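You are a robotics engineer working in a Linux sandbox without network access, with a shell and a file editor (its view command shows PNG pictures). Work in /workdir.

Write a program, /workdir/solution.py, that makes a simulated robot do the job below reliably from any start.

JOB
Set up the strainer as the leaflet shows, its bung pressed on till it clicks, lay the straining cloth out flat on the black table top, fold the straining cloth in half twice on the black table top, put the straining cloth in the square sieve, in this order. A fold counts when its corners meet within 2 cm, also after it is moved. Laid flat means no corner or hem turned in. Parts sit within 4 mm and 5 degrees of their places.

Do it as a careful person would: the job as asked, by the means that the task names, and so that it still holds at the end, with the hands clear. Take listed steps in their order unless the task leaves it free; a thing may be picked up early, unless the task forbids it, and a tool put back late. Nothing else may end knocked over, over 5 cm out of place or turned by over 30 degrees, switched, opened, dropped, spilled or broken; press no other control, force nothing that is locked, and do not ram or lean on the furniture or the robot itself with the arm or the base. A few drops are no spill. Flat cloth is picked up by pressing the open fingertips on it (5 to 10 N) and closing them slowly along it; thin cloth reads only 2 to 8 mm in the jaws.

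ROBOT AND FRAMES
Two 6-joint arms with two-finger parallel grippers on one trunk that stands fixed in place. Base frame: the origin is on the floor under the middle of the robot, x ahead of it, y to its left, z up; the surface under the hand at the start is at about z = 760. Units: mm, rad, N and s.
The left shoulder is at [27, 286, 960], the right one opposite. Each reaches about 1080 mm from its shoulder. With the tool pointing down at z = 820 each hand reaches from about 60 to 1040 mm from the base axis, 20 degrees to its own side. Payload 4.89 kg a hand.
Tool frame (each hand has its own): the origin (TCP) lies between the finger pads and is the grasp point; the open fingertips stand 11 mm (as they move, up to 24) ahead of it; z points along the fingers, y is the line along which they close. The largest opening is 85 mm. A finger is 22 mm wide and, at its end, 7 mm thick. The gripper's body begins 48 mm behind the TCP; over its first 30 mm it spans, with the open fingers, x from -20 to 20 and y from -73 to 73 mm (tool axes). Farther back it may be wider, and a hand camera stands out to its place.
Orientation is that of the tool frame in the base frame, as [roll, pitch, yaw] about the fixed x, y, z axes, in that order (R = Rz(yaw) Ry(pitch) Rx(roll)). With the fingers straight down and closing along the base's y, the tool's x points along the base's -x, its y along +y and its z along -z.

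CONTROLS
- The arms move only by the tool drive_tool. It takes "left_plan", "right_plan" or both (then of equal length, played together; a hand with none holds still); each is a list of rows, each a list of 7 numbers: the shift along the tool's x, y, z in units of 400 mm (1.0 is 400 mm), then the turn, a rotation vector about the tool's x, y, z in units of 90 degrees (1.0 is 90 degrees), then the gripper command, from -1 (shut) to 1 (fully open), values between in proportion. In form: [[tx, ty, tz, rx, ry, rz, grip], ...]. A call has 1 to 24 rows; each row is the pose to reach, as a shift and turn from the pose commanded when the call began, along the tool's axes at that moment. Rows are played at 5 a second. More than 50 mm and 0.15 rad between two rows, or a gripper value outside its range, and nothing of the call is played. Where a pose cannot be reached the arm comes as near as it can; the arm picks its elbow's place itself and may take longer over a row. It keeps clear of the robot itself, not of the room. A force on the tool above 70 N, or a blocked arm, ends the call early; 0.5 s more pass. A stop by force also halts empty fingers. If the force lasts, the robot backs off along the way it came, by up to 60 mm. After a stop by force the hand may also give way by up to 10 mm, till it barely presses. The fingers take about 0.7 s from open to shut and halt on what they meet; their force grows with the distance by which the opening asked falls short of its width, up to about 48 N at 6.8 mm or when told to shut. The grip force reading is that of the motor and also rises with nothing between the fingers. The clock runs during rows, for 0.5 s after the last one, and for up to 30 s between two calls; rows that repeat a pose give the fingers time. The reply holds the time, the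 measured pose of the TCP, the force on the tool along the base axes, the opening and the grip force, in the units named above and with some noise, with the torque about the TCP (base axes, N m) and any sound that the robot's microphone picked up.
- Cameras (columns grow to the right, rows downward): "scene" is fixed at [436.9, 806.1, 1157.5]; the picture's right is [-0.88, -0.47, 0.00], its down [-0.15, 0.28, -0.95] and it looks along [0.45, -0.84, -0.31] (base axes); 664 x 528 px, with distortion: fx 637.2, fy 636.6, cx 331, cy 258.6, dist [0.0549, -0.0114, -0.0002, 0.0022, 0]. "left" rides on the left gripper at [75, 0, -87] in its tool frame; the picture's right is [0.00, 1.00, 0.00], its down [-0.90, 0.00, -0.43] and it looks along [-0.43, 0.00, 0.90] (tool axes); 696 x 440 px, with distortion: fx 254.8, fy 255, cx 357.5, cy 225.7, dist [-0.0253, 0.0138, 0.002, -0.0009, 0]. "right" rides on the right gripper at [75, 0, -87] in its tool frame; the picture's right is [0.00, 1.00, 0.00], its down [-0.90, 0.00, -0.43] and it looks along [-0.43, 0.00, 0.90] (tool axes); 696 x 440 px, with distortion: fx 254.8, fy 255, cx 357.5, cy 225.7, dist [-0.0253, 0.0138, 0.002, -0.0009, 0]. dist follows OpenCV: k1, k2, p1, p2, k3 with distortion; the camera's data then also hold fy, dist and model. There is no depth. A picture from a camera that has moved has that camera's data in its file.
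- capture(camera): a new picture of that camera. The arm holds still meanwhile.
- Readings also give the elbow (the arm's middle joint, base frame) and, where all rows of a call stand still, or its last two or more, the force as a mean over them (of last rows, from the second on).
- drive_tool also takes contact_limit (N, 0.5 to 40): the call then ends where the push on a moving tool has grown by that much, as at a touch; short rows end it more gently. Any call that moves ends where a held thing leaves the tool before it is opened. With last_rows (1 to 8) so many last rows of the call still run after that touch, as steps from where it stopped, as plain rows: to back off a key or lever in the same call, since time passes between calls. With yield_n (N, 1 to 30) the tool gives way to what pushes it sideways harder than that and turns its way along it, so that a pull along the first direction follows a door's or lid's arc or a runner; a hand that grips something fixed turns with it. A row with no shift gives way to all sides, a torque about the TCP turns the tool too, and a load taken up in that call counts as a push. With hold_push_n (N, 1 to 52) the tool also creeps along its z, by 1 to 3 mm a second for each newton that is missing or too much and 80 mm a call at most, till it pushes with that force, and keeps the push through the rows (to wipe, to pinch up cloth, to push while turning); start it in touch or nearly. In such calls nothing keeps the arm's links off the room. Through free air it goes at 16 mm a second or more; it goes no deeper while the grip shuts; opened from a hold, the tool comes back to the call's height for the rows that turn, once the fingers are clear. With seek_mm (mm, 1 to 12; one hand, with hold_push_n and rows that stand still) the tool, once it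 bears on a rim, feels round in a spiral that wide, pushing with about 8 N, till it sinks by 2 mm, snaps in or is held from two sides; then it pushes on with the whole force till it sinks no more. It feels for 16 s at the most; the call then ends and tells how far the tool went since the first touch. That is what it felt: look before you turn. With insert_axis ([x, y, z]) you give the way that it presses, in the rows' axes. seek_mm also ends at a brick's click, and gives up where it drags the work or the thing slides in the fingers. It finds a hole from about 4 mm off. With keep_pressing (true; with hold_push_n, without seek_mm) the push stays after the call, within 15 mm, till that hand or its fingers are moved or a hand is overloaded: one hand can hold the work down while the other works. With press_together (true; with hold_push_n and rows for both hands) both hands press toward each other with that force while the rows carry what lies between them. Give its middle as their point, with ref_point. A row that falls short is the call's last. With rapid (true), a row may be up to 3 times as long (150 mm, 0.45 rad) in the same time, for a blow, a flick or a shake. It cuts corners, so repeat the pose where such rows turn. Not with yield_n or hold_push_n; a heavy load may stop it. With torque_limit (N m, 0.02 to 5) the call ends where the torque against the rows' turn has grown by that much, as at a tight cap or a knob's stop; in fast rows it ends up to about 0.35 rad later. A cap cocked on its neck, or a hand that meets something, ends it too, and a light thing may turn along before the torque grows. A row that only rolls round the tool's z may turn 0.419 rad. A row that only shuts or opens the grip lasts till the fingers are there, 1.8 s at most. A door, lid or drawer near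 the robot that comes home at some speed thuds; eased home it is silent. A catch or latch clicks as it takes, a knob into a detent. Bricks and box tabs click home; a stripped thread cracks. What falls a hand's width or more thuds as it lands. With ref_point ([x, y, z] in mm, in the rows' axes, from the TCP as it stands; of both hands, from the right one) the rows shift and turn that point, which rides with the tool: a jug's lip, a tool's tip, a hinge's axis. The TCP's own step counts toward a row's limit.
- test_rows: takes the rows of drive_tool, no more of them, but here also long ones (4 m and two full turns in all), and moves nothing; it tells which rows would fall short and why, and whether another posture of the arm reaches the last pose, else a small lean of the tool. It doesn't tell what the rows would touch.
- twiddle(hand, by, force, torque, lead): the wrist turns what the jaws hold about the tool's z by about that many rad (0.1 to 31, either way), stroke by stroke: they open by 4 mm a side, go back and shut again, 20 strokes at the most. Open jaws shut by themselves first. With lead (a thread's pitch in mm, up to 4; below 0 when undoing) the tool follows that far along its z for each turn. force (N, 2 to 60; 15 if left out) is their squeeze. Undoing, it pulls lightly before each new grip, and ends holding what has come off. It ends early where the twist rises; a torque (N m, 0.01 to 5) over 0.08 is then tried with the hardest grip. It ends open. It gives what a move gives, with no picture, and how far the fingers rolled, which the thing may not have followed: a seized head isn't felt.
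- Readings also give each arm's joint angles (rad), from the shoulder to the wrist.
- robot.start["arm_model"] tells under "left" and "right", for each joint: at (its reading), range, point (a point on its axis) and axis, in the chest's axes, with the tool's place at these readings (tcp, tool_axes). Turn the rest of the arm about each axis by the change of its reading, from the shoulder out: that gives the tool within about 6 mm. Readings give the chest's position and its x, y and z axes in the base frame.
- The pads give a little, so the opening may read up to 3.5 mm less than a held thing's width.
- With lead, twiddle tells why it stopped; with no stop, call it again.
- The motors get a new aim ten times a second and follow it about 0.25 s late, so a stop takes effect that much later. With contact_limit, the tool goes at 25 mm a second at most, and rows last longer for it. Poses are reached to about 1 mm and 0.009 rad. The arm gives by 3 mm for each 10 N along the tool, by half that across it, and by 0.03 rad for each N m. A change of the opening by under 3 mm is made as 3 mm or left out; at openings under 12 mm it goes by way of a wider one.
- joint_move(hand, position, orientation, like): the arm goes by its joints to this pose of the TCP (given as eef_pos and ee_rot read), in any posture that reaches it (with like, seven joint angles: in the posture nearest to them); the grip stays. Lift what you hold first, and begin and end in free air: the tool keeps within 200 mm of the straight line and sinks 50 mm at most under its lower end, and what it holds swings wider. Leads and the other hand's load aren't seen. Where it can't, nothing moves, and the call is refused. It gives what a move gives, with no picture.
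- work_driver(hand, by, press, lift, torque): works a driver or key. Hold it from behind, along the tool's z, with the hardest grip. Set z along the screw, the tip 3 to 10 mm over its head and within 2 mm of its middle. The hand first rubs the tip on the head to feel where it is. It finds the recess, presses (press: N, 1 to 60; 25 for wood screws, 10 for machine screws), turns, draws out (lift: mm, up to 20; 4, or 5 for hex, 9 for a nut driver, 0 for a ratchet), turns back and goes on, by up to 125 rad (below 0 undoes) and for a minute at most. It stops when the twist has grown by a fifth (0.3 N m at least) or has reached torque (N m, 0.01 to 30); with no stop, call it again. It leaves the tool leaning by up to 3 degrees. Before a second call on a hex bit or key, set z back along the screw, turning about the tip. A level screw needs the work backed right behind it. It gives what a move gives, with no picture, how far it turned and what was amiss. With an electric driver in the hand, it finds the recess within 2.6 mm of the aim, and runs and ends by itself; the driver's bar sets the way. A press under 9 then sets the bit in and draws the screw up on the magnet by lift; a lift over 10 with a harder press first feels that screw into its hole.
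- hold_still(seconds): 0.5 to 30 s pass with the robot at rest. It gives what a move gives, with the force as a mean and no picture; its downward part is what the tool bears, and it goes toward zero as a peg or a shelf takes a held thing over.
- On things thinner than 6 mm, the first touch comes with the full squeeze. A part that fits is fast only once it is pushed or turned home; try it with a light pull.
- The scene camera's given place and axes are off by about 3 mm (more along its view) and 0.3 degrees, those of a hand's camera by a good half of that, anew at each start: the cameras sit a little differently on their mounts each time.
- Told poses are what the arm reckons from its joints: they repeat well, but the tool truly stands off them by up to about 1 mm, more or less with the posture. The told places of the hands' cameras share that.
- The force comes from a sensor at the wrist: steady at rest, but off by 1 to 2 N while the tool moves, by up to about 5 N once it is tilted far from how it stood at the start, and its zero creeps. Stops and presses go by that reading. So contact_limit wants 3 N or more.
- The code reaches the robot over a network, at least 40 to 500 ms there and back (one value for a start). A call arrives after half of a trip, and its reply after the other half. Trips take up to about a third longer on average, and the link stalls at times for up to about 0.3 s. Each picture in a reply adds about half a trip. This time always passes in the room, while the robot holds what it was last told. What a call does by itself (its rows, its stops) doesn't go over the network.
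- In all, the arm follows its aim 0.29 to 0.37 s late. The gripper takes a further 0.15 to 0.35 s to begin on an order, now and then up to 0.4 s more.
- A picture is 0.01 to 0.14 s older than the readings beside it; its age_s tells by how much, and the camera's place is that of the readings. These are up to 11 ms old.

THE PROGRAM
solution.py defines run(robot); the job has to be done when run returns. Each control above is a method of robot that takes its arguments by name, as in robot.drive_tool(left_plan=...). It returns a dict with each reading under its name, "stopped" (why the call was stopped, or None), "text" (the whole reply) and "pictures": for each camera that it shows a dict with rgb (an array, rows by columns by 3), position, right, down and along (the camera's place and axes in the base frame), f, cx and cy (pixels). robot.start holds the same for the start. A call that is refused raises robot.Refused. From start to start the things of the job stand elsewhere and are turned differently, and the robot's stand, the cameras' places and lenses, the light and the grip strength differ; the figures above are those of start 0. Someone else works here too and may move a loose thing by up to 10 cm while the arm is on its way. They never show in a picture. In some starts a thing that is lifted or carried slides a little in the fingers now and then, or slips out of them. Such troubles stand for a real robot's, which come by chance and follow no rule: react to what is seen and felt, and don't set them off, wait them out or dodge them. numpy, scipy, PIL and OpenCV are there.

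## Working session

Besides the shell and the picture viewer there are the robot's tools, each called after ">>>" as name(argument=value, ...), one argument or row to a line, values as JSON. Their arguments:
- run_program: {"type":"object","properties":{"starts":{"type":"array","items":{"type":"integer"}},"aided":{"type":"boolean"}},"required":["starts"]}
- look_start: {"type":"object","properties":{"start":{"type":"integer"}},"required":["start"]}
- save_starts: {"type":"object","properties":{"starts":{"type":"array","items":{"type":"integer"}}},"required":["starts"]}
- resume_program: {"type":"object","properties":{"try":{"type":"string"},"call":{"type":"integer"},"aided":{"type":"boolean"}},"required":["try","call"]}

Start 0 reads:
time: 0.0
left_eef_pos: [535.5, 165.4, 1029.1]
left_ee_rot: [-3.142, 0.0, -3.142]
left_ft_force: [0.0, 0.0, 0.0]
left_wrist_torque: [0.0, 0.0, 0.0]
left_gripper_width: 85.2
left_grasp_force: 0.1
left_joint angles: [0.241, 0.11, 0.0, 1.749, 1.859, 1.571, 0.241]
left_elbow: [104.1, 402.1, 1382.0]
right_eef_pos: [646.1, -245.0, 1011.8]
right_ee_rot: [-3.142, 0.0, -3.142]
right_ft_force: [0.0, 0.0, 0.0]
right_wrist_torque: [0.0, 0.0, 0.0]
right_gripper_width: 85.2
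right_grasp_force: 0.0
right_joint angles: [0.07, 0.291, 0.0, 1.573, 1.862, 1.571, 0.07]
right_elbow: [181.0, -405.0, 1367.2]
chest position: [-0.0, -0.1, 960.0]
chest axes: [[1.0, 0.0, 0.0], [0.0, 1.0, 0.0], [0.0, 0.0, 1.0]]
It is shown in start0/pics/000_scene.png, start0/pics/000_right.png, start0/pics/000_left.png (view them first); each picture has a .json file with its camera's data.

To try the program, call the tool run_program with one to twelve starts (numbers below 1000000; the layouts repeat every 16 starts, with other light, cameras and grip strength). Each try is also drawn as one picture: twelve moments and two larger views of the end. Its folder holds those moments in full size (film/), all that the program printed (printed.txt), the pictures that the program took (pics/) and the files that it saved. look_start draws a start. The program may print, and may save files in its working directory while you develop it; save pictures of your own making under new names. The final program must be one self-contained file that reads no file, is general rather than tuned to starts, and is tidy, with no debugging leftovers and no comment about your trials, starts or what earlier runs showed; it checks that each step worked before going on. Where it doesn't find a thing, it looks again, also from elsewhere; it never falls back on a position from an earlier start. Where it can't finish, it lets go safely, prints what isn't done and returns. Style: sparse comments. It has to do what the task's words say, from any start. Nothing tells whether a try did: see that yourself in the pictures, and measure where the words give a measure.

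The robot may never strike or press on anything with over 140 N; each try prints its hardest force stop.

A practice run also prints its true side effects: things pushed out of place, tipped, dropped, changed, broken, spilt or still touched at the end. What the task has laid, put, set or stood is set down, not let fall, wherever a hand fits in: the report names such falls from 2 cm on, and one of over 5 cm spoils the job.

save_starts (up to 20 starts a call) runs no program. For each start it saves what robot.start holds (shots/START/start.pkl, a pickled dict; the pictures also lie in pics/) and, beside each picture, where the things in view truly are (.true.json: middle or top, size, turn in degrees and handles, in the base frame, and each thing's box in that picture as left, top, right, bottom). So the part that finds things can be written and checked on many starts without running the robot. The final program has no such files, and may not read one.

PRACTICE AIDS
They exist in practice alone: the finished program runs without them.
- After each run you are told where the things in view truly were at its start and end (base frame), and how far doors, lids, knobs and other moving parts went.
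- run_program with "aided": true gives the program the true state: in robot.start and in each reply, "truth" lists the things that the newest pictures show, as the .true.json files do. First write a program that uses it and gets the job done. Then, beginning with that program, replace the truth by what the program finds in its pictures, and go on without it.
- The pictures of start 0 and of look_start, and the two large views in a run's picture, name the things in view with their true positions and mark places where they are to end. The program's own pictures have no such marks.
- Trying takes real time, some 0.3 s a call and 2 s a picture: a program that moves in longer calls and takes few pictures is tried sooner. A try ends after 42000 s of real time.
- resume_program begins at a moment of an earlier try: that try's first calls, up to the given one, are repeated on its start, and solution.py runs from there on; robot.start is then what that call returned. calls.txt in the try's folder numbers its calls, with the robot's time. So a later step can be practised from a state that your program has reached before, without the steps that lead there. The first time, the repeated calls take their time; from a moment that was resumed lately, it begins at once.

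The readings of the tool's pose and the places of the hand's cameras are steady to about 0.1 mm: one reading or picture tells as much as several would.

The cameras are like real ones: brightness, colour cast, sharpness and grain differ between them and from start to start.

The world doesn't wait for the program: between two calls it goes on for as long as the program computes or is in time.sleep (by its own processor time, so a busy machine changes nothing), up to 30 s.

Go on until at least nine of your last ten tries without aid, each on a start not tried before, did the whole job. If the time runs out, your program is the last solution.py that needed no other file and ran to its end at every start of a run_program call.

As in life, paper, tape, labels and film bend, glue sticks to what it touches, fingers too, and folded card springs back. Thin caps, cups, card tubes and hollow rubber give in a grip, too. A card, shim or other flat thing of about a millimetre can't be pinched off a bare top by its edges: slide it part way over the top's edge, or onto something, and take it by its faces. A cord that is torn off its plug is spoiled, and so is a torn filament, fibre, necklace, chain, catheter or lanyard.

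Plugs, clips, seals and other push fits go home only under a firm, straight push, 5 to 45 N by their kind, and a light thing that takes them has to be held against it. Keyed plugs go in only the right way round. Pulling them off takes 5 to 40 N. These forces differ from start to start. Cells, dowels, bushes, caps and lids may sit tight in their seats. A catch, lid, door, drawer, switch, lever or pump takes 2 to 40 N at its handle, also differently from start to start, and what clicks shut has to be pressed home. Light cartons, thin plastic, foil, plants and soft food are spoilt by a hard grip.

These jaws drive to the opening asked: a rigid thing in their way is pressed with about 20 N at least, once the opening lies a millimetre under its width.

```bash
cd /workdir; ls -laR . | head -50; nproc; free -g; python3 -c "import cv2, numpy, scipy; print(cv2.__version__, numpy.__version__, scipy.__version__)"; pip list 2>/dev/null | head -50
```

```text
.:
total 16
drwxr-xr-x  4 agent agent 4096 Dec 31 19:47 .
drwxr-xr-x 22 root  root  4096 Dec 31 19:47 ..
drwxr-xr-x  2 agent agent 4096 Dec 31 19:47 pics
drwxr-xr-x  3 agent agent 4096 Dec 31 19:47 start0

./pics:
total 8
drwxr-xr-x 2 agent agent 4096 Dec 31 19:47 .
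drwxr-xr-x 4 agent agent 4096 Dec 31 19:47 ..

./start0:
total 12
drwxr-xr-x 3 agent agent 4096 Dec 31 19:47 .
drwxr-xr-x 4 agent agent 4096 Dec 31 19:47 ..
drwxr-xr-x 2 agent agent 4096 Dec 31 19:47 pics

./start0/pics:
total 1208
drwxr-xr-x 2 agent agent   4096 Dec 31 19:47 .
drwxr-xr-x 3 agent agent   4096 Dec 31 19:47 ..
-rw-r--r-- 1 agent agent    271 Jan  1  1970 000_left.json
-rw-r--r-- 1 agent agent 339915 Jan  1  1970 000_left.png
-rw-r--r-- 1 agent agent    270 Jan  1  1970 000_right.json
-rw-r--r-- 1 agent agent 382190 Jan  1  1970 000_right.png
-rw-r--r-- 1 agent agent    272 Jan  1  1970 000_scene.json
-rw-r--r-- 1 agent agent 487546 Jan  1  1970 000_scene.png
2
               total        used        free      shared  buff/cache   available
Mem:               3           0           3           0           0           3
Swap:              0           0           0
4.12.0 2.3.5 1.16.1
```

View /workdir/start0/pics/000_scene.png

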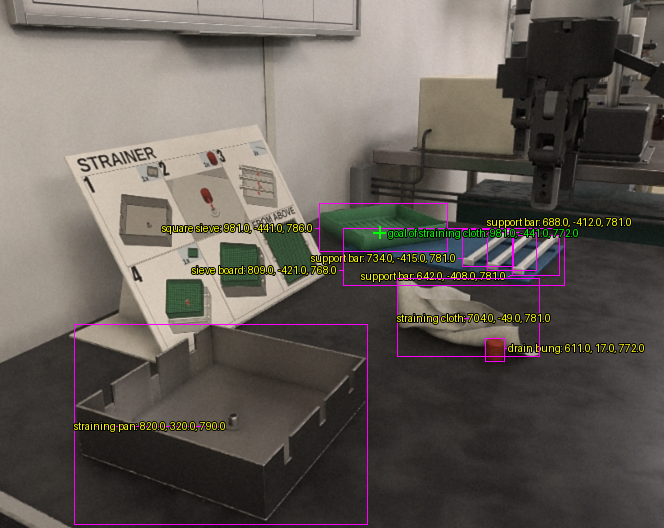

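View /workdir/start0/pics/000_right.png

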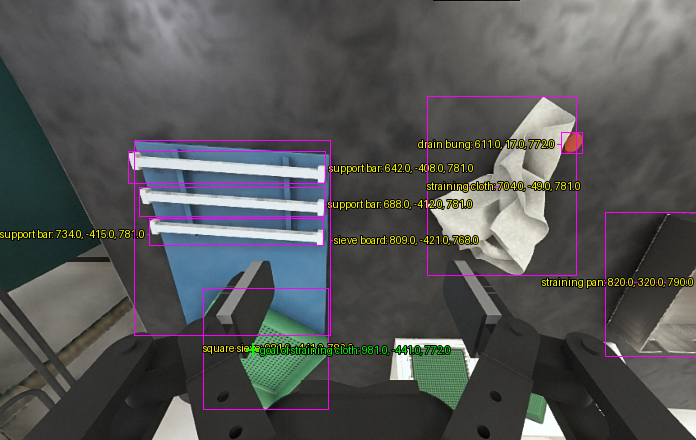

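View /workdir/start0/pics/000_left.png

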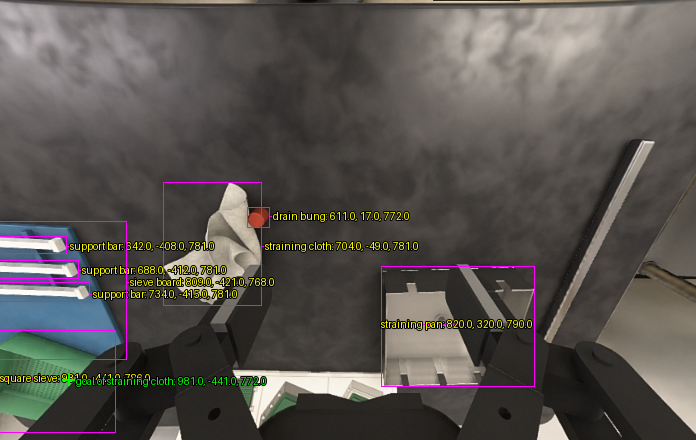

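>>> save_starts(
  starts=[0,1,2,3,4,5,6,7,8,9,10,11,12,13,14,15],
)

```text
shots/0: start.pkl, pics/000_scene.true.json, pics/000_right.true.json, pics/000_left.true.json
shots/1: start.pkl, pics/000_scene.true.json, pics/000_right.true.json, pics/000_left.true.json
shots/2: start.pkl, pics/000_scene.true.json, pics/000_right.true.json, pics/000_left.true.json
shots/3: start.pkl, pics/000_scene.true.json, pics/000_right.true.json, pics/000_left.true.json
shots/4: start.pkl, pics/000_scene.true.json, pics/000_right.true.json, pics/000_left.true.json
shots/5: start.pkl, pics/000_scene.true.json, pics/000_right.true.json, pics/000_left.true.json
shots/6: start.pkl, pics/000_scene.true.json, pics/000_right.true.json, pics/000_left.true.json
shots/7: start.pkl, pics/000_scene.true.json, pics/000_right.true.json, pics/000_left.true.json
shots/8: start.pkl, pics/000_scene.true.json, pics/000_right.true.json, pics/000_left.true.json
shots/9: start.pkl, pics/000_scene.true.json, pics/000_right.true.json, pics/000_left.true.json
shots/10: start.pkl, pics/000_scene.true.json, pics/000_right.true.json, pics/000_left.true.json
shots/11: start.pkl, pics/000_scene.true.json, pics/000_right.true.json, pics/000_left.true.json
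shots/12: start.pkl, pics/000_scene.true.json, pics/000_right.true.json, pics/000_left.true.json
shots/13: start.pkl, pics/000_scene.true.json, pics/000_right.true.json, pics/000_left.true.json
shots/14: start.pkl, pics/000_scene.true.json, pics/000_right.true.json, pics/000_left.true.json
shots/15: start.pkl, pics/000_scene.true.json, pics/000_right.true.json, pics/000_left.true.json
```

```bash
cd /workdir; cat start0/pics/*.json; ls shots shots/0 shots/0/pics
```

```text
{"position": [460.0, 164.6, 1116.7], "right": [0.0006, 1.0, 0.0007], "down": [0.9024, -0.0008, 0.4309], "along": [0.4309, 0.0004, -0.9024], "f": 254.8, "cx": 357.5, "cy": 225.7, "fy": 255.0, "dist": [-0.0253, 0.0138, 0.002, -0.0009, 0], "model": "radial", "age_s": 0.037}{"position": [571.2, -246.6, 1098.5], "right": [0.0005, 1.0, 0.0], "down": [0.9029, -0.0005, 0.4299], "along": [0.4299, -0.0001, -0.9029], "f": 254.8, "cx": 357.5, "cy": 225.7, "fy": 255.0, "dist": [-0.0253, 0.0138, 0.002, -0.0009, 0], "model": "radial", "age_s": 0.055}{"position": [436.9, 806.1, 1157.5], "right": [-0.8822, -0.4709, 0.0], "down": [-0.1471, 0.2755, -0.95], "along": [0.4474, -0.838, -0.3123], "f": 637.2, "cx": 331.0, "cy": 258.6, "fy": 636.6, "dist": [0.0549, -0.0114, -0.0002, 0.0022, 0], "model": "radial", "age_s": 0.11}shots:
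0
1
10
11
12
13
14
15
2
3
4
5
6
7
8
9

shots/0:
pics
start.pkl

shots/0/pics:
000_left.json
000_left.png
000_left.true.json
000_right.json
000_right.png
000_right.true.json
000_scene.json
000_scene.png
000_scene.true.json
```

```bash
cd /workdir; cat shots/0/pics/000_scene.true.json; echo; cat shots/0/pics/000_right.true.json | head -c 600; python3 -c "
import pickle
d=pickle.load(open('shots/0/start.pkl','rb'))
for k,v in d.items():
    if k=='pictures':
        for c,p in v.items(): print(c,{a:(b if a!='rgb' else b.shape) for a,b in p.items()})
    else: print(k,repr(v)[:3000])
"
```

```text
{"time_s": 0.0, "things": [{"name": "straining pan", "centre": [820.0, 320.0, 790.0], "size": [221.0, 221.0, 60.0], "yaw": 2.0, "tilt": 0, "foot_top_z": [760.0, 820.0], "box": [74, 324, 367, 524]}, {"name": "support bar", "centre": [642.0, -408.0, 781.0], "size": [241.0, 20.0, 11.0], "yaw": -94.0, "tilt": 0, "foot_top_z": [776.0, 787.0], "box": [512, 235, 559, 275]}, {"name": "support bar", "centre": [688.0, -412.0, 781.0], "size": [241.0, 20.0, 11.0], "yaw": -94.0, "tilt": 0, "foot_top_z": [776.0, 787.0], "box": [487, 232, 536, 270]}, {"name": "support bar", "centre": [734.0, -415.0, 781.0], "size": [241.0, 20.0, 11.0], "yaw": -94.0, "tilt": 0, "foot_top_z": [776.0, 787.0], "box": [462, 229, 513, 266]}, {"name": "square sieve", "centre": [981.0, -441.0, 786.0], "size": [208.0, 208.0, 36.0], "yaw": -36.0, "tilt": 0, "foot_top_z": [768.0, 804.0], "box": [319, 203, 447, 251]}, {"name": "drain bung", "centre": [611.0, 17.0, 772.0], "size": [24.0, 24.0, 24.0], "yaw": -37.0, "tilt": 0, "foot_top_z": [760.0, 784.0], "box": [485, 338, 504, 361]}, {"name": "straining cloth", "centre": [704.0, -49.0, 781.0], "corners": [[728.0, 11.0, 779.0], [560.0, -20.0, 761.0], [695.0, -150.0, 777.0],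 [779.0, -68.0, 778.0]], "top_z": 834.0, "own_corners": [[677.0, -96.0, 761.0], [776.0, -86.0, 761.0], [753.0, -32.0, 826.0], [560.0, -20.0, 761.0]], "lies_open": 0.21, "box": [397, 278, 539, 356]}, {"name": "black table top", "top": [775.0, 0.0, 760.0], "size": [760.0, 1200.0], "yaw": 0.0}, {"name": "square sieve", "top": [981.0, -441.0, 772.0], "size": [200.0, 200.0], "yaw": -36.0}, {"name": "sieve board", "centre": [809.0, -421.0, 768.0], "size": [250.0, 380.0, 16.0], "yaw": -94.0, "tilt": 0, "foot_top_z": [760.0, 776.0], "box": [343, 228, 564, 285]}]}
{"time_s": 0.0, "things": [{"name": "straining pan", "centre": [820.0, 320.0, 790.0], "size": [221.0, 221.0, 60.0], "yaw": 2.0, "tilt": 0, "foot_top_z": [760.0, 820.0], "box": [605, 212, 725, 356]}, {"name": "support bar", "centre": [642.0, -408.0, 781.0], "size": [241.0, 20.0, 11.0], "yaw": -94.0, "tilt": 0, "foot_top_z": [776.0, 787.0], "box": [128, 151, 325, 183]}, {"name": "support bar", "centre": [688.0, -412.0, 781.0], "size": [241.0, 20.0, 11.0], "yaw": -94.0, "tilt": 0, "foot_top_z": [776.0, 787.0], "box": [139, 187, 324, 216]}, {"name": "support bar", "centre": [734.0, -415.0, 781.0],stopped None
text 'time: 0.0\nleft_eef_pos: [535.5, 165.4, 1029.1]\nleft_ee_rot: [-3.142, 0.0, -3.142]\nleft_ft_force: [0.0, 0.0, 0.0]\nleft_wrist_torque: [0.0, 0.0, 0.0]\nleft_gripper_width: 85.2\nleft_grasp_force: 0.1\nleft_joint angles: [0.241, 0.11, 0.0, 1.749, 1.859, 1.571, 0.241]\nleft_elbow: [104.1, 402.1, 1382.0]\nright_eef_pos: [646.1, -245.0, 1011.8]\nright_ee_rot: [-3.142, 0.0, -3.142]\nright_ft_force: [0.0, 0.0, 0.0]\nright_wrist_torque: [0.0, 0.0, 0.0]\nright_gripper_width: 85.2\nright_grasp_force: 0.0\nright_joint angles: [0.07, 0.291, 0.0, 1.573, 1.862, 1.571, 0.07]\nright_elbow: [181.0, -405.0, 1367.2]\nchest position: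 [-0.0, -0.1, 960.0]\nchest axes: [[1.0, 0.0, 0.0], [0.0, 1.0, 0.0], [0.0, 0.0, 1.0]]'
time 0.0
left_eef_pos [535.5, 165.4, 1029.1]
left_ee_rot [-3.142, 0.0, -3.142]
left_ft_force [0.0, 0.0, 0.0]
left_wrist_torque [0.0, 0.0, 0.0]
left_gripper_width 85.2
left_grasp_force 0.1
left_joint angles [0.241, 0.11, 0.0, 1.749, 1.859, 1.571, 0.241]
left_elbow [104.1, 402.1, 1382.0]
right_eef_pos [646.1, -245.0, 1011.8]
right_ee_rot [-3.142, 0.0, -3.142]
right_ft_force [0.0, 0.0, 0.0]
right_wrist_torque [0.0, 0.0, 0.0]
right_gripper_width 85.2
right_grasp_force 0.0
right_joint angles [0.07, 0.291, 0.0, 1.573, 1.862, 1.571, 0.07]
right_elbow [181.0, -405.0, 1367.2]
chest position [-0.0, -0.1, 960.0]
chest axes [[1.0, 0.0, 0.0], [0.0, 1.0, 0.0], [0.0, 0.0, 1.0]]
scene {'position': array([ 436.9,  806.1, 1157.5]), 'right': array([-0.8822, -0.4709,  0.    ]), 'down': array([-0.1471,  0.2755, -0.95  ]), 'along': array([ 0.4474, -0.838 , -0.3123]), 'f': 637.2, 'cx': 331.0, 'cy': 258.6, 'fy': 636.6, 'dist': array([ 0.0549, -0.0114, -0.0002,  0.0022,  0.    ]), 'model': 'radial', 'age_s': 0.11, 'rgb': (528, 664, 3)}
right {'position': array([ 571.2, -246.6, 1098.5]), 'right': array([5.e-04, 1.e+00, 0.e+00]), 'down': array([ 9.029e-01, -5.000e-04,  4.299e-01]), 'along': array([ 4.299e-01, -1.000e-04, -9.029e-01]), 'f': 254.8, 'cx': 357.5, 'cy': 225.7, 'fy': 255.0, 'dist': array([-0.0253,  0.0138,  0.002 , -0.0009,  0.    ]), 'model': 'radial', 'age_s': 0.055, 'rgb': (440, 696, 3)}
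left {'position': array([ 460. ,  164.6, 1116.7]), 'right': array([6.e-04, 1.e+00, 7.e-04]), 'down': array([ 9.024e-01, -8.000e-04,  4.309e-01]), 'along': array([ 4.309e-01,  4.000e-04, -9.024e-01]), 'f': 254.8, 'cx': 357.5, 'cy': 225.7, 'fy': 255.0, 'dist': array([-0.0253,  0.0138,  0.002 , -0.0009,  0.    ]), 'model': 'radial', 'age_s': 0.037, 'rgb': (440, 696, 3)}
arm_model {'left': {'at': [0.24033, 0.10978, 0.0, 1.74917, 1.8593, 1.5708, 0.24086], 'range': [[-2.96706, 2.96706], [-1.65806, 1.95477], [0.0, 0.0], [0.03491, 2.86234], [-1.15192, 4.76475], [-2.96706, 2.96706], [-3.05433, 3.05433]], 'point': [[60.0, 420.0, 0.0], [27.1, 286.0, 0.0], [27.1, 286.0, 0.0], [103.6, 402.1, 422.4], [468.6, 312.6, 311.1], [438.4, 189.3, 311.1], [535.5, 165.5, 211.1]], 'axis': [[0.0, 0.0, -1.0], [0.2381, 0.9712, 0.0], [0.0, 0.0, 0.0], [0.2381, 0.9712, 0.0], [-0.2381, -0.9712, 0.0], [0.9712, -0.2381, 0.0005], [-0.0005, 0.0002, 1.0]], 'slides': [False, False, False, False, False, False, False], 'tcp': [535.6, 165.4, 69.1], 'tool_axes': [[-1.0, -0.0004, -0.0005], [-0.0004, 1.0, -0.0002], [0.0005, -0.0002, -1.0]]}, 'right': {'at': [0.06964, 0.2906, 0.0, 1.57289, 1.86296, 1.57149, 0.06912], 'range': [[-2.96706, 2.96706], [-1.65806, 1.95477], [0.0, 0.0], [0.03491, 2.86234], [-1.15192, 4.76475], [-2.96706, 2.96706], [-3.05433, 3.05433]], 'point': [[60.0, -420.0, 0.0], [50.4, -282.3, 0.0], [50.4, -282.3, 0.0], [181.0, -404.5, 407.2], [555.4, -378.4, 294.0], [546.6, -251.7, 294.0], [646.3, -244.9, 193.9]], 'axis': [[0.0, 0.0, 1.0], [-0.0696, 0.9976, 0.0], [0.0, 0.0, 0.0], [-0.0696, 0.9976, 0.0], [0.0696, -0.9976, 0.0], [-0.9976, -0.0696, 0.0007], [-0.0007, -0.0008, -1.0]], 'slides': [False, False, False, False, False, False, False], 'tcp': [646.2, -245.0, 51.9], 'tool_axes': [[-1.0, -0.0006, 0.0007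], [-0.0006, 1.0, -0.0008], [-0.0007, -0.0008, -1.0]]}}
```

```bash
cd /workdir; mkdir -p tmp; python3 -c "
import cv2,numpy as np
for g in range(4):
    ims=[cv2.imread(f'shots/{i}/pics/000_scene.png') for i in range(g*4,g*4+4)]
    print([i.shape for i in ims])
    ims=[cv2.resize(i,(664,528)) for i in ims]
    cv2.imwrite(f'tmp/sc{g}.png',np.vstack([np.hstack(ims[:2]),np.hstack(ims[2:])]))
im=cv2.imread('shots/0/pics/000_scene.png')
cv2.imwrite('tmp/leaf.png',cv2.resize(im[110:370,50:340],None,fx=4,fy=4,interpolation=cv2.INTER_CUBIC))
"
```

```text
[(528, 664, 3), (528, 664, 3), (528, 664, 3), (528, 664, 3)]
[(528, 664, 3), (528, 664, 3), (528, 664, 3), (528, 664, 3)]
[(528, 664, 3), (528, 664, 3), (528, 664, 3), (528, 664, 3)]
[(528, 664, 3), (528, 664, 3), (528, 664, 3), (528, 664, 3)]
```

View /workdir/tmp/leaf.png

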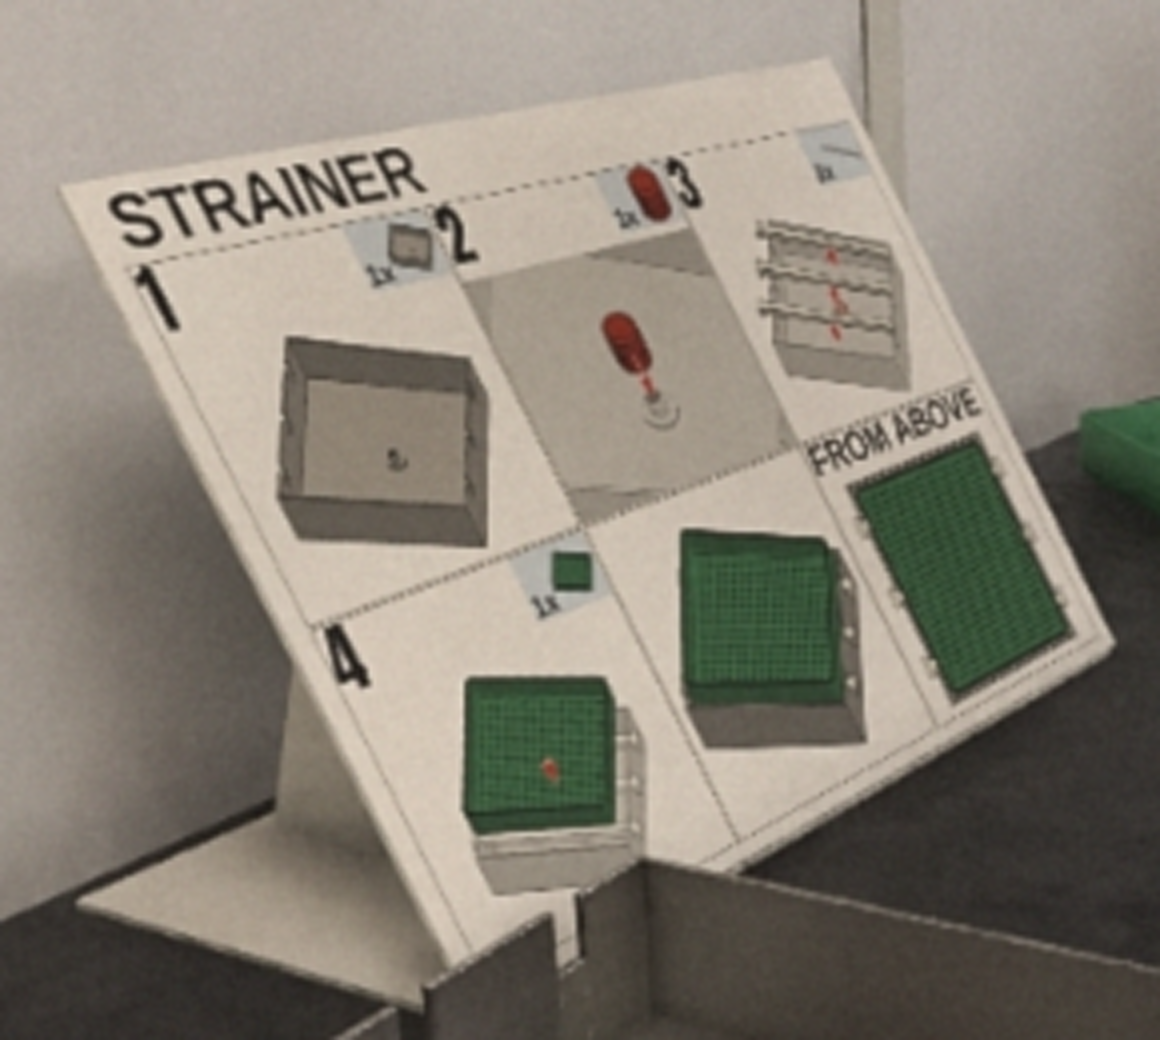

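View /workdir/tmp/sc0.png

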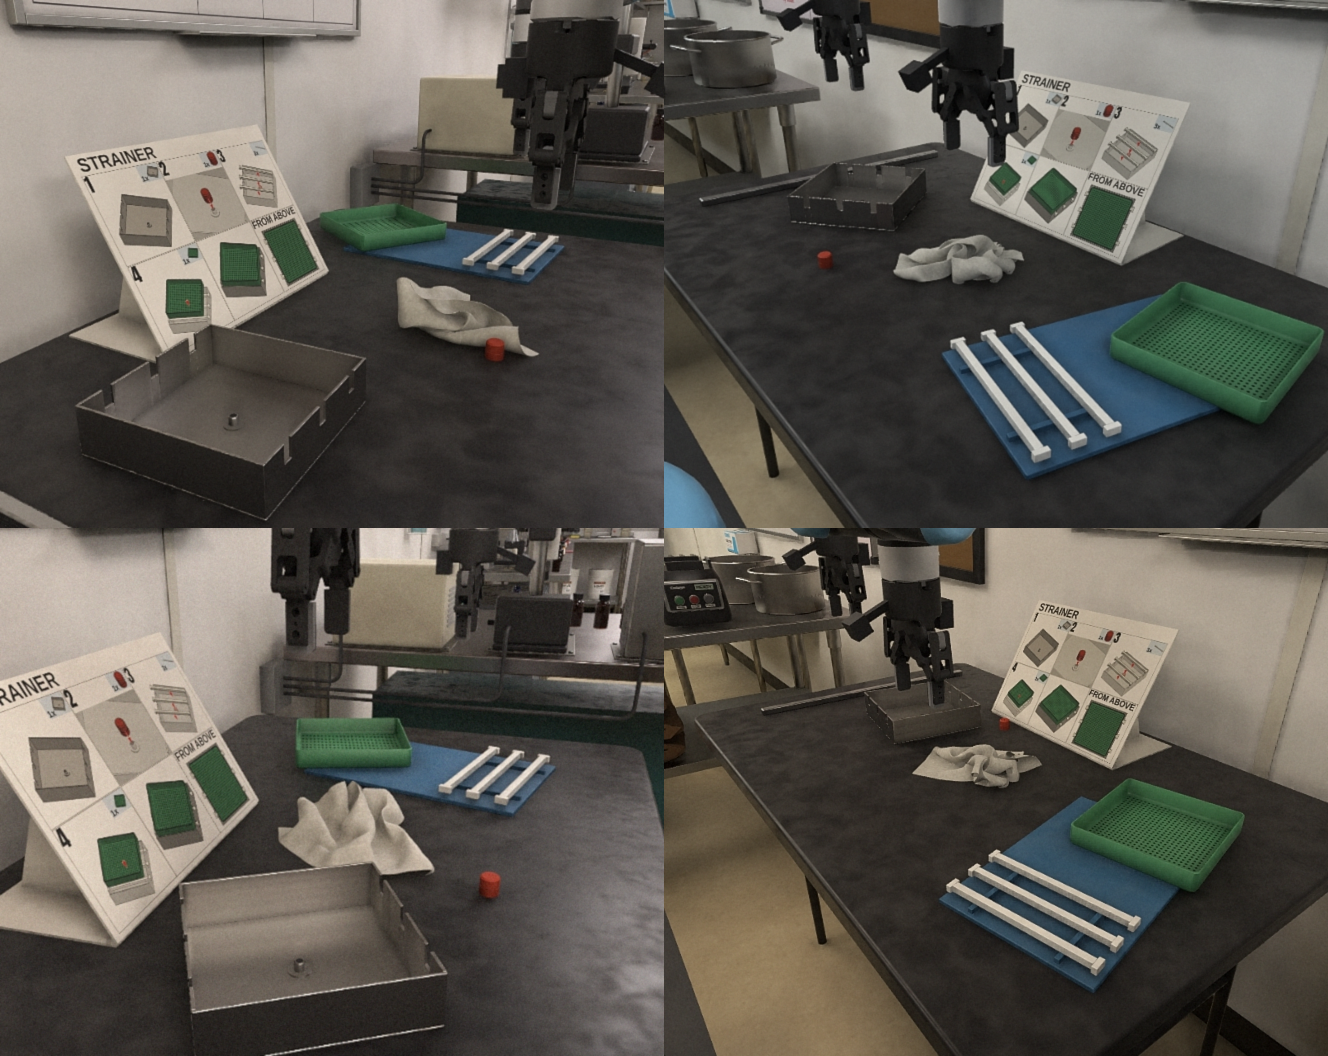

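View /workdir/tmp/sc1.png

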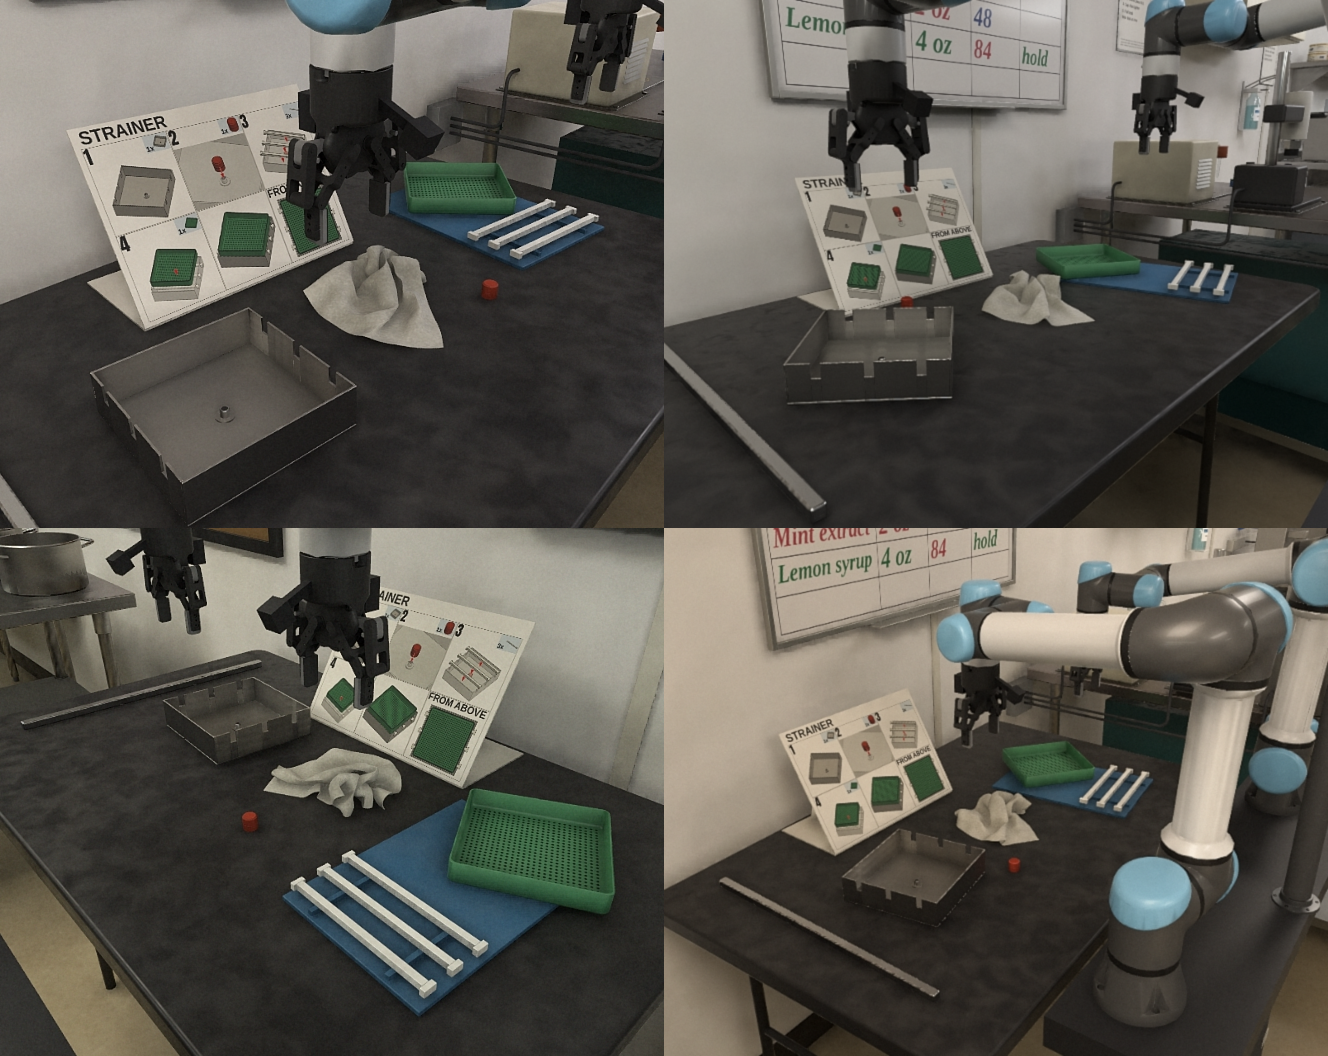

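View /workdir/tmp/sc2.png

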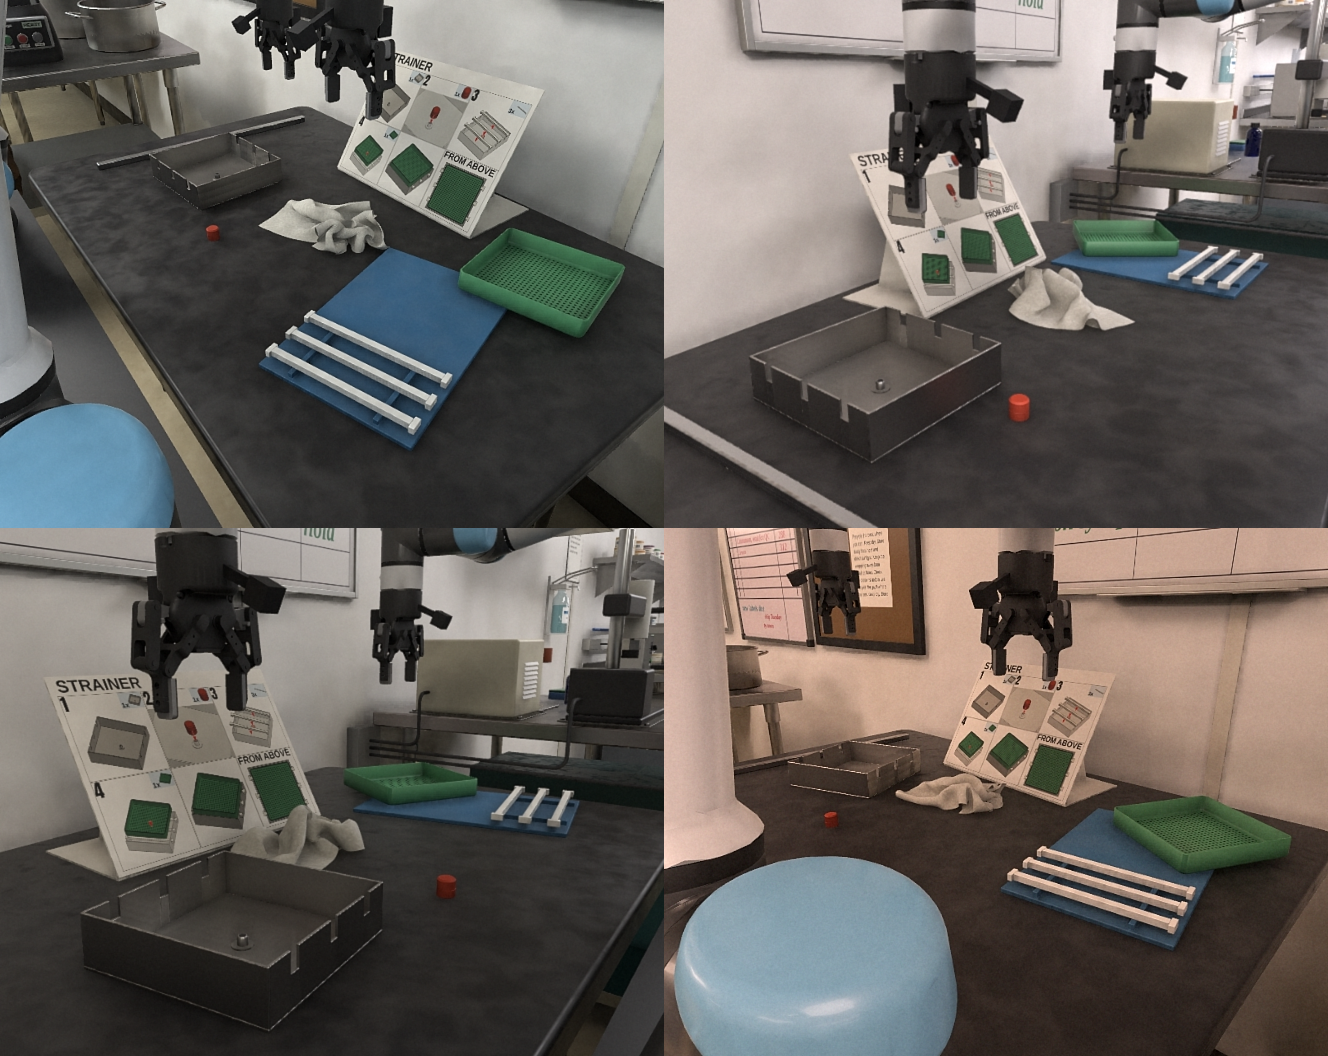

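View /workdir/tmp/sc3.png

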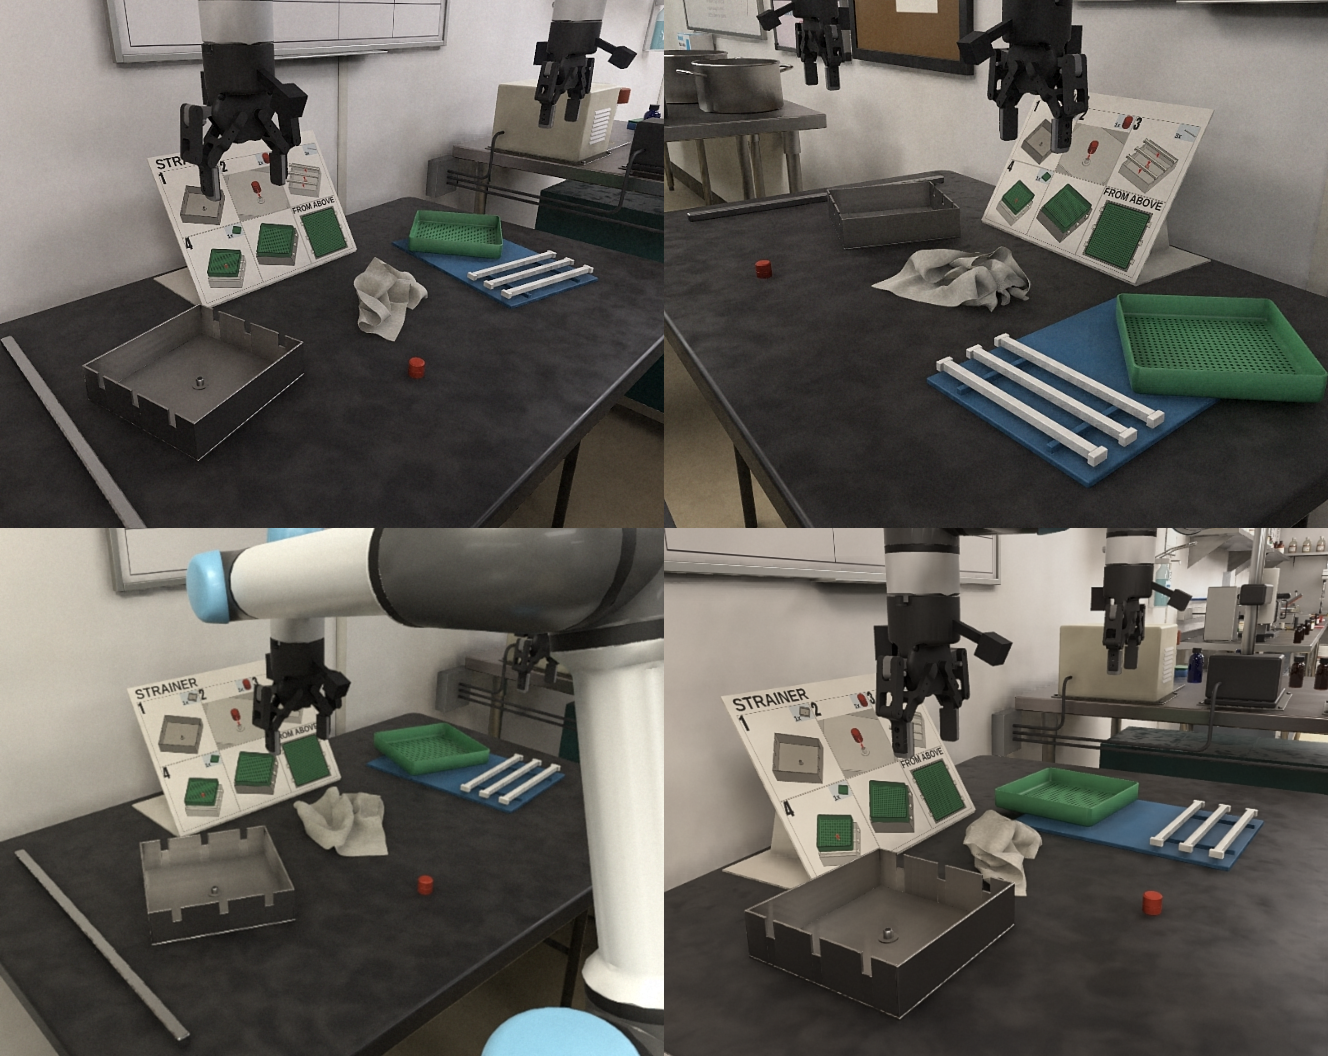

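```bash
cd /workdir; python3 -c "
import json,pickle
for s in range(16):
    T={}
    for c in ['scene','left','right']:
        d=json.load(open(f'shots/{s}/pics/000_{c}.true.json'))
        for t in d['things']:
            key=(t['name'],tuple(t.get('centre',t.get('top'))))
            T[key]=t
    st=pickle.load(open(f'shots/{s}/start.pkl','rb'))
    print('==',s,st['left_eef_pos'],st['left_ee_rot'],st['right_eef_pos'],st['right_ee_rot'],st['pictures']['scene']['position'])
    out=[]
    for (n,c),t in T.items():
        if n=='straining cloth': out.append(f\"cloth {c} top {t['top_z']} open {t['lies_open']} own {t['own_corners']}\")
        elif 'top' in t and n=='square sieve': pass
        else: out.append(f\"{n.split()[-1]} {[int(x) for x in c]} {t['yaw']:.0f}\"+(f\" {t['size']}\" if s<2 or n.startswith('black') else ''))
    print('; '.join(out))
"
```

```text
== 0 [535.5, 165.4, 1029.1] [-3.142, 0.0, -3.142] [646.1, -245.0, 1011.8] [-3.142, 0.0, -3.142] [ 436.9  806.1 1157.5]
pan [820, 320, 790] 2 [221.0, 221.0, 60.0]; bar [642, -408, 781] -94 [241.0, 20.0, 11.0]; bar [688, -412, 781] -94 [241.0, 20.0, 11.0]; bar [734, -415, 781] -94 [241.0, 20.0, 11.0]; sieve [981, -441, 786] -36 [208.0, 208.0, 36.0]; bung [611, 17, 772] -37 [24.0, 24.0, 24.0]; cloth (704.0, -49.0, 781.0) top 834.0 open 0.21 own [[677.0, -96.0, 761.0], [776.0, -86.0, 761.0], [753.0, -32.0, 826.0], [560.0, -20.0, 761.0]]; top [775, 0, 760] 0 [760.0, 1200.0]; board [809, -421, 768] -94 [250.0, 380.0, 16.0]
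== 1 [578.0, 312.7, 1065.5] [-3.142, 0.0, 3.141] [556.0, -75.8, 1040.1] [3.14, 0.0, 3.141] [  76.1 -699.3 1277.5]
pan [667, 469, 790] -141 [221.0, 221.0, 60.0]; bar [472, -221, 781] -104 [241.0, 20.0, 11.0]; bar [516, -232, 781] -104 [241.0, 20.0, 11.0]; bar [561, -243, 781] -104 [241.0, 20.0, 11.0]; sieve [766, -334, 786] -81 [208.0, 208.0, 36.0]; bung [481, 263, 772] 53 [24.0, 24.0, 24.0]; cloth (673.0, 99.0, 778.0) top 816.0 open 0.28 own [[666.0, 79.0, 761.0], [748.0, 36.0, 774.0], [768.0, 136.0, 761.0], [573.0, 140.0, 761.0]]; top [675, 150, 760] 0 [760.0, 1200.0]; board [635, -261, 768] -104 [250.0, 380.0, 16.0]
== 2 [615.9, 228.5, 1108.7] [3.142, 0.0, -3.142] [576.1, -397.4, 1020.0] [-3.14, 0.0, -3.142] [ 427.7  787.4 1201.8]
pan [644, 215, 790] -148; bar [463, -385, 781] -103; bar [507, -395, 781] -103; bar [552, -406, 781] -103; sieve [790, -474, 786] -160; bung [479, -12, 772] 13; cloth (682.0, -127.0, 779.0) top 825.0 open 0.35 own [[639.0, -157.0, 761.0], [704.0, -183.0, 761.0], [796.0, -110.0, 761.0], [562.0, -32.0, 761.0]]; top [675, -50, 760] 0 [760.0, 1200.0]; board [626, -423, 768] -103; bar [700, 480, 769] -2
== 3 [593.7, 197.1, 1064.4] [-3.141, 0.0, 3.141] [535.3, -165.8, 1023.2] [3.141, 0.0, 3.141] [ 166.2 -832.4 1275.8]
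pan [806, 313, 790] 170; bar [518, -417, 781] -77; bar [563, -406, 781] -77; bar [608, -396, 781] -77; sieve [835, -387, 786] -166; bung [940, 148, 772] 103; cloth (765.0, -6.0, 777.0) top 816.0 open 0.33 own [[744.0, -32.0, 761.0], [857.0, -81.0, 776.0], [890.0, 14.0, 762.0], [640.0, 73.0, 761.0]]; top [775, 50, 760] 0 [760.0, 1200.0]; board [682, -378, 768] -77
== 4 [569.4, 353.0, 1024.3] [3.141, -0.002, 3.141] [544.6, -132.1, 1069.4] [3.142, 0.0, -3.141] [ 169.2  801.3 1291.3]
pan [678, 451, 790] -97; bar [609, -246, 781] -97; bar [654, -251, 781] -97; bar [700, -257, 781] -97; sieve [865, -310, 786] 130; bung [600, -11, 772] 85; cloth (728.0, 100.0, 778.0) top 828.0 open 0.36 own [[706.0, 78.0, 761.0], [768.0, 29.0, 761.0], [807.0, 184.0, 761.0], [571.0, 154.0, 762.0]]; top [725, 150, 760] 0 [760.0, 1200.0]; board [775, -266, 768] -97
== 5 [698.2, 362.8, 1053.0] [-3.142, 0.0, 3.141] [657.9, -329.9, 1076.5] [-3.141, 0.0, 3.142] [  77.8  797.1 1120.9]
pan [739, 355, 790] -43; bar [519, -435, 781] -74; bar [563, -423, 781] -74; bar [608, -410, 781] -74; sieve [842, -354, 786] -122; bung [936, 157, 772] -37; cloth (765.0, -47.0, 778.0) top 817.0 open 0.34 own [[754.0, -77.0, 761.0], [856.0, -104.0, 765.0], [773.0, 38.0, 761.0], [611.0, -46.0, 761.0]]; top [775, 50, 760] 0 [760.0, 1200.0]; board [681, -390, 768] -74; bar [800, 580, 769] -2
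== 6 [578.3, 295.6, 1039.5] [-3.141, 0.0, -3.142] [548.6, -111.9, 1052.2] [3.138, 0.002, 3.136] [  97.5 -607.2 1322.1]
pan [732, 388, 790] 85; bar [487, -219, 781] -92; bar [533, -220, 781] -92; bar [579, -222, 781] -92; sieve [795, -268, 786] 28; bung [538, 76, 772] 91; cloth (727.0, 66.0, 778.0) top 820.0 open 0.32 own [[698.0, 46.0, 761.0], [735.0, -33.0, 761.0], [803.0, 112.0, 761.0], [623.0, 154.0, 761.0]]; top [675, 150, 760] 0 [760.0, 1200.0]; board [655, -224, 768] -92
== 7 [513.7, 224.9, 1092.6] [3.142, 0.0, 3.141] [510.1, -231.1, 1069.1] [-3.138, 0.0, -3.141] [-256.5 1313.7 1627.2]
pan [602, 342, 790] -81; bar [398, -309, 781] -84; bar [443, -303, 781] -84; bar [489, -298, 781] -84; sieve [668, -323, 786] -39; bung [465, 168, 772] 95; cloth (624.0, -8.0, 778.0) top 825.0 open 0.33 own [[616.0, -38.0, 761.0], [695.0, -56.0, 770.0], [708.0, 47.0, 761.0], [486.0, 25.0, 761.0]]; top [625, 50, 760] 0 [760.0, 1200.0]; board [565, -290, 768] -84
== 8 [710.1, 358.6, 1007.4] [-3.142, 0.0, -3.141] [551.5, -99.3, 1085.8] [3.14, 0.0, 3.141] [  70.  -698.5 1342.6]
pan [561, 418, 790] 4; bar [382, -289, 781] -72; bar [426, -275, 781] -72; bar [470, -261, 781] -72; sieve [809, -303, 784] 104; bung [433, 184, 772] 74; cloth (642.0, 58.0, 776.0) top 815.0 open 0.37 own [[602.0, 45.0, 761.0], [681.0, -63.0, 770.0], [753.0, 56.0, 761.0], [528.0, 172.0, 761.0]]; top [625, 100, 760] 0 [760.0, 1200.0]; board [542, -237, 768] -72; bar [650, 630, 769] -2; leaflet [927, 86, 893] -89
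== 9 [616.7, 357.9, 1021.3] [-3.141, 0.0, 3.141] [643.1, -246.9, 1039.2] [-3.142, 0.0, 3.142] [ 191.2  888.5 1150. ]
pan [709, 381, 790] 85; bar [436, -344, 781] -92; bar [481, -345, 781] -92; bar [527, -347, 781] -92; sieve [721, -437, 786] -57; bung [530, 333, 772] -34; cloth (670.0, -17.0, 781.0) top 830.0 open 0.28 own [[660.0, -47.0, 767.0], [764.0, -8.0, 774.0], [735.0, 29.0, 761.0], [525.0, -21.0, 761.0]]; top [625, 50, 760] 0 [760.0, 1200.0]; board [603, -349, 768] -92; bar [650, 580, 769] -2; leaflet [916, -45, 893] -89
== 10 [550.0, 359.4, 1018.0] [3.142, 0.0, 3.141] [674.5, -248.9, 1012.9] [3.141, 0.0, 3.141] [  75.6  811.4 1082.4]
pan [518, 347, 790] 6; bar [401, -375, 781] -80; bar [446, -367, 781] -80; bar [491, -358, 781] -80; sieve [719, -381, 786] -30; bung [409, 85, 772] 19; cloth (664.0, 48.0, 779.0) top 831.0 open 0.27 own [[634.0, 30.0, 761.0], [719.0, 2.0, 761.0], [773.0, 80.0, 761.0], [589.0, 144.0, 761.0]]; top [625, 100, 760] 0 [760.0, 1200.0]; board [566, -345, 768] -80; bar [650, 630, 769] -2; leaflet [868, 82, 893] -94
== 11 [592.2, 425.4, 1111.0] [3.14, 0.0, -3.141] [542.8, -138.8, 1073.4] [-3.141, 0.0, 3.142] [ -32.6 -614.7 1159. ]
pan [615, 437, 790] -71; bar [498, -294, 781] -80; bar [544, -286, 781] -80; bar [589, -279, 781] -80; sieve [813, -315, 786] -119; bung [418, 229, 772] -152; cloth (683.0, 138.0, 777.0) top 820.0 open 0.36 own [[667.0, 110.0, 761.0], [775.0, 92.0, 787.0], [819.0, 157.0, 761.0], [609.0, 251.0, 761.0]]; top [625, 150, 760] 0 [760.0, 1200.0]; board [664, -266, 768] -80; bar [650, 680, 769] -2
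== 12 [616.4, 424.1, 1091.7] [3.142, 0.0, 3.142] [534.0, -170.2, 1107.0] [3.14, 0.002, -3.141] [  93.6  788.4 1265.4]
pan [727, 451, 790] 103; bar [528, -228, 781] -103; bar [572, -239, 781] -103; bar [617, -250, 781] -103; sieve [807, -313, 786] 33; bung [527, 192, 772] -175; cloth (718.0, 46.0, 780.0) top 833.0 open 0.23 own [[692.0, 30.0, 761.0], [756.0, -39.0, 761.0], [773.0, 38.0, 816.0], [611.0, 144.0, 761.0]]; top [725, 100, 760] 0 [760.0, 1200.0]; board [691, -268, 768] -103; bar [750, 630, 769] -2
== 13 [592.6, 359.9, 1053.9] [-3.141, 0.002, 3.141] [607.5, -198.1, 1039.9] [3.141, 0.002, 3.142] [ 106.8 -794.1 1179.5]
pan [719, 371, 790] -17; bar [494, -309, 781] -85; bar [540, -305, 781] -85; bar [585, -301, 781] -85; sieve [774, -347, 786] -131; bung [423, 261, 772] -119; cloth (659.0, 8.0, 782.0) top 826.0 open 0.26 own [[626.0, -18.0, 761.0], [708.0, -55.0, 761.0], [724.0, 2.0, 818.0], [543.0, 118.0, 761.0]]; top [675, 100, 760] 0 [760.0, 1200.0]; board [661, -294, 768] -85; bar [700, 630, 769] -2
== 14 [638.0, 188.5, 1052.3] [3.142, 0.0, -3.141] [624.8, -403.9, 1025.4] [3.141, -0.002, -3.14] [-116.1  805.6 1426.8]
pan [761, 275, 790] -25; bar [647, -467, 781] -83; bar [692, -462, 781] -83; bar [738, -457, 781] -83; sieve [923, -453, 786] -20; bung [536, 3, 772] 159; cloth (807.0, -68.0, 777.0) top 819.0 open 0.32 own [[798.0, -100.0, 761.0], [885.0, -118.0, 761.0], [905.0, -25.0, 761.0], [662.0, -38.0, 761.0]]; top [775, -50, 760] 0 [760.0, 1200.0]; board [813, -448, 768] -83; bar [800, 480, 769] -2
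== 15 [630.8, 332.7, 1007.1] [-3.142, 0.0, 3.142] [547.8, -118.6, 1049.7] [-3.141, 0.0, 3.142] [ 247.3  914.4 1156.4]
pan [678, 359, 790] 85; bar [358, -166, 781] -95; bar [404, -170, 781] -95; bar [450, -175, 781] -95; sieve [673, -222, 786] -9; bung [418, 138, 772] 112; cloth (678.0, 65.0, 781.0) top 823.0 open 0.21 own [[641.0, 51.0, 761.0], [699.0, -25.0, 760.0], [730.0, 62.0, 802.0], [581.0, 173.0, 761.0]]; top [625, 100, 760] 0 [760.0, 1200.0]; board [525, -182, 768] -95; bar [650, 630, 769] -2; leaflet [920, 94, 893] -92
```

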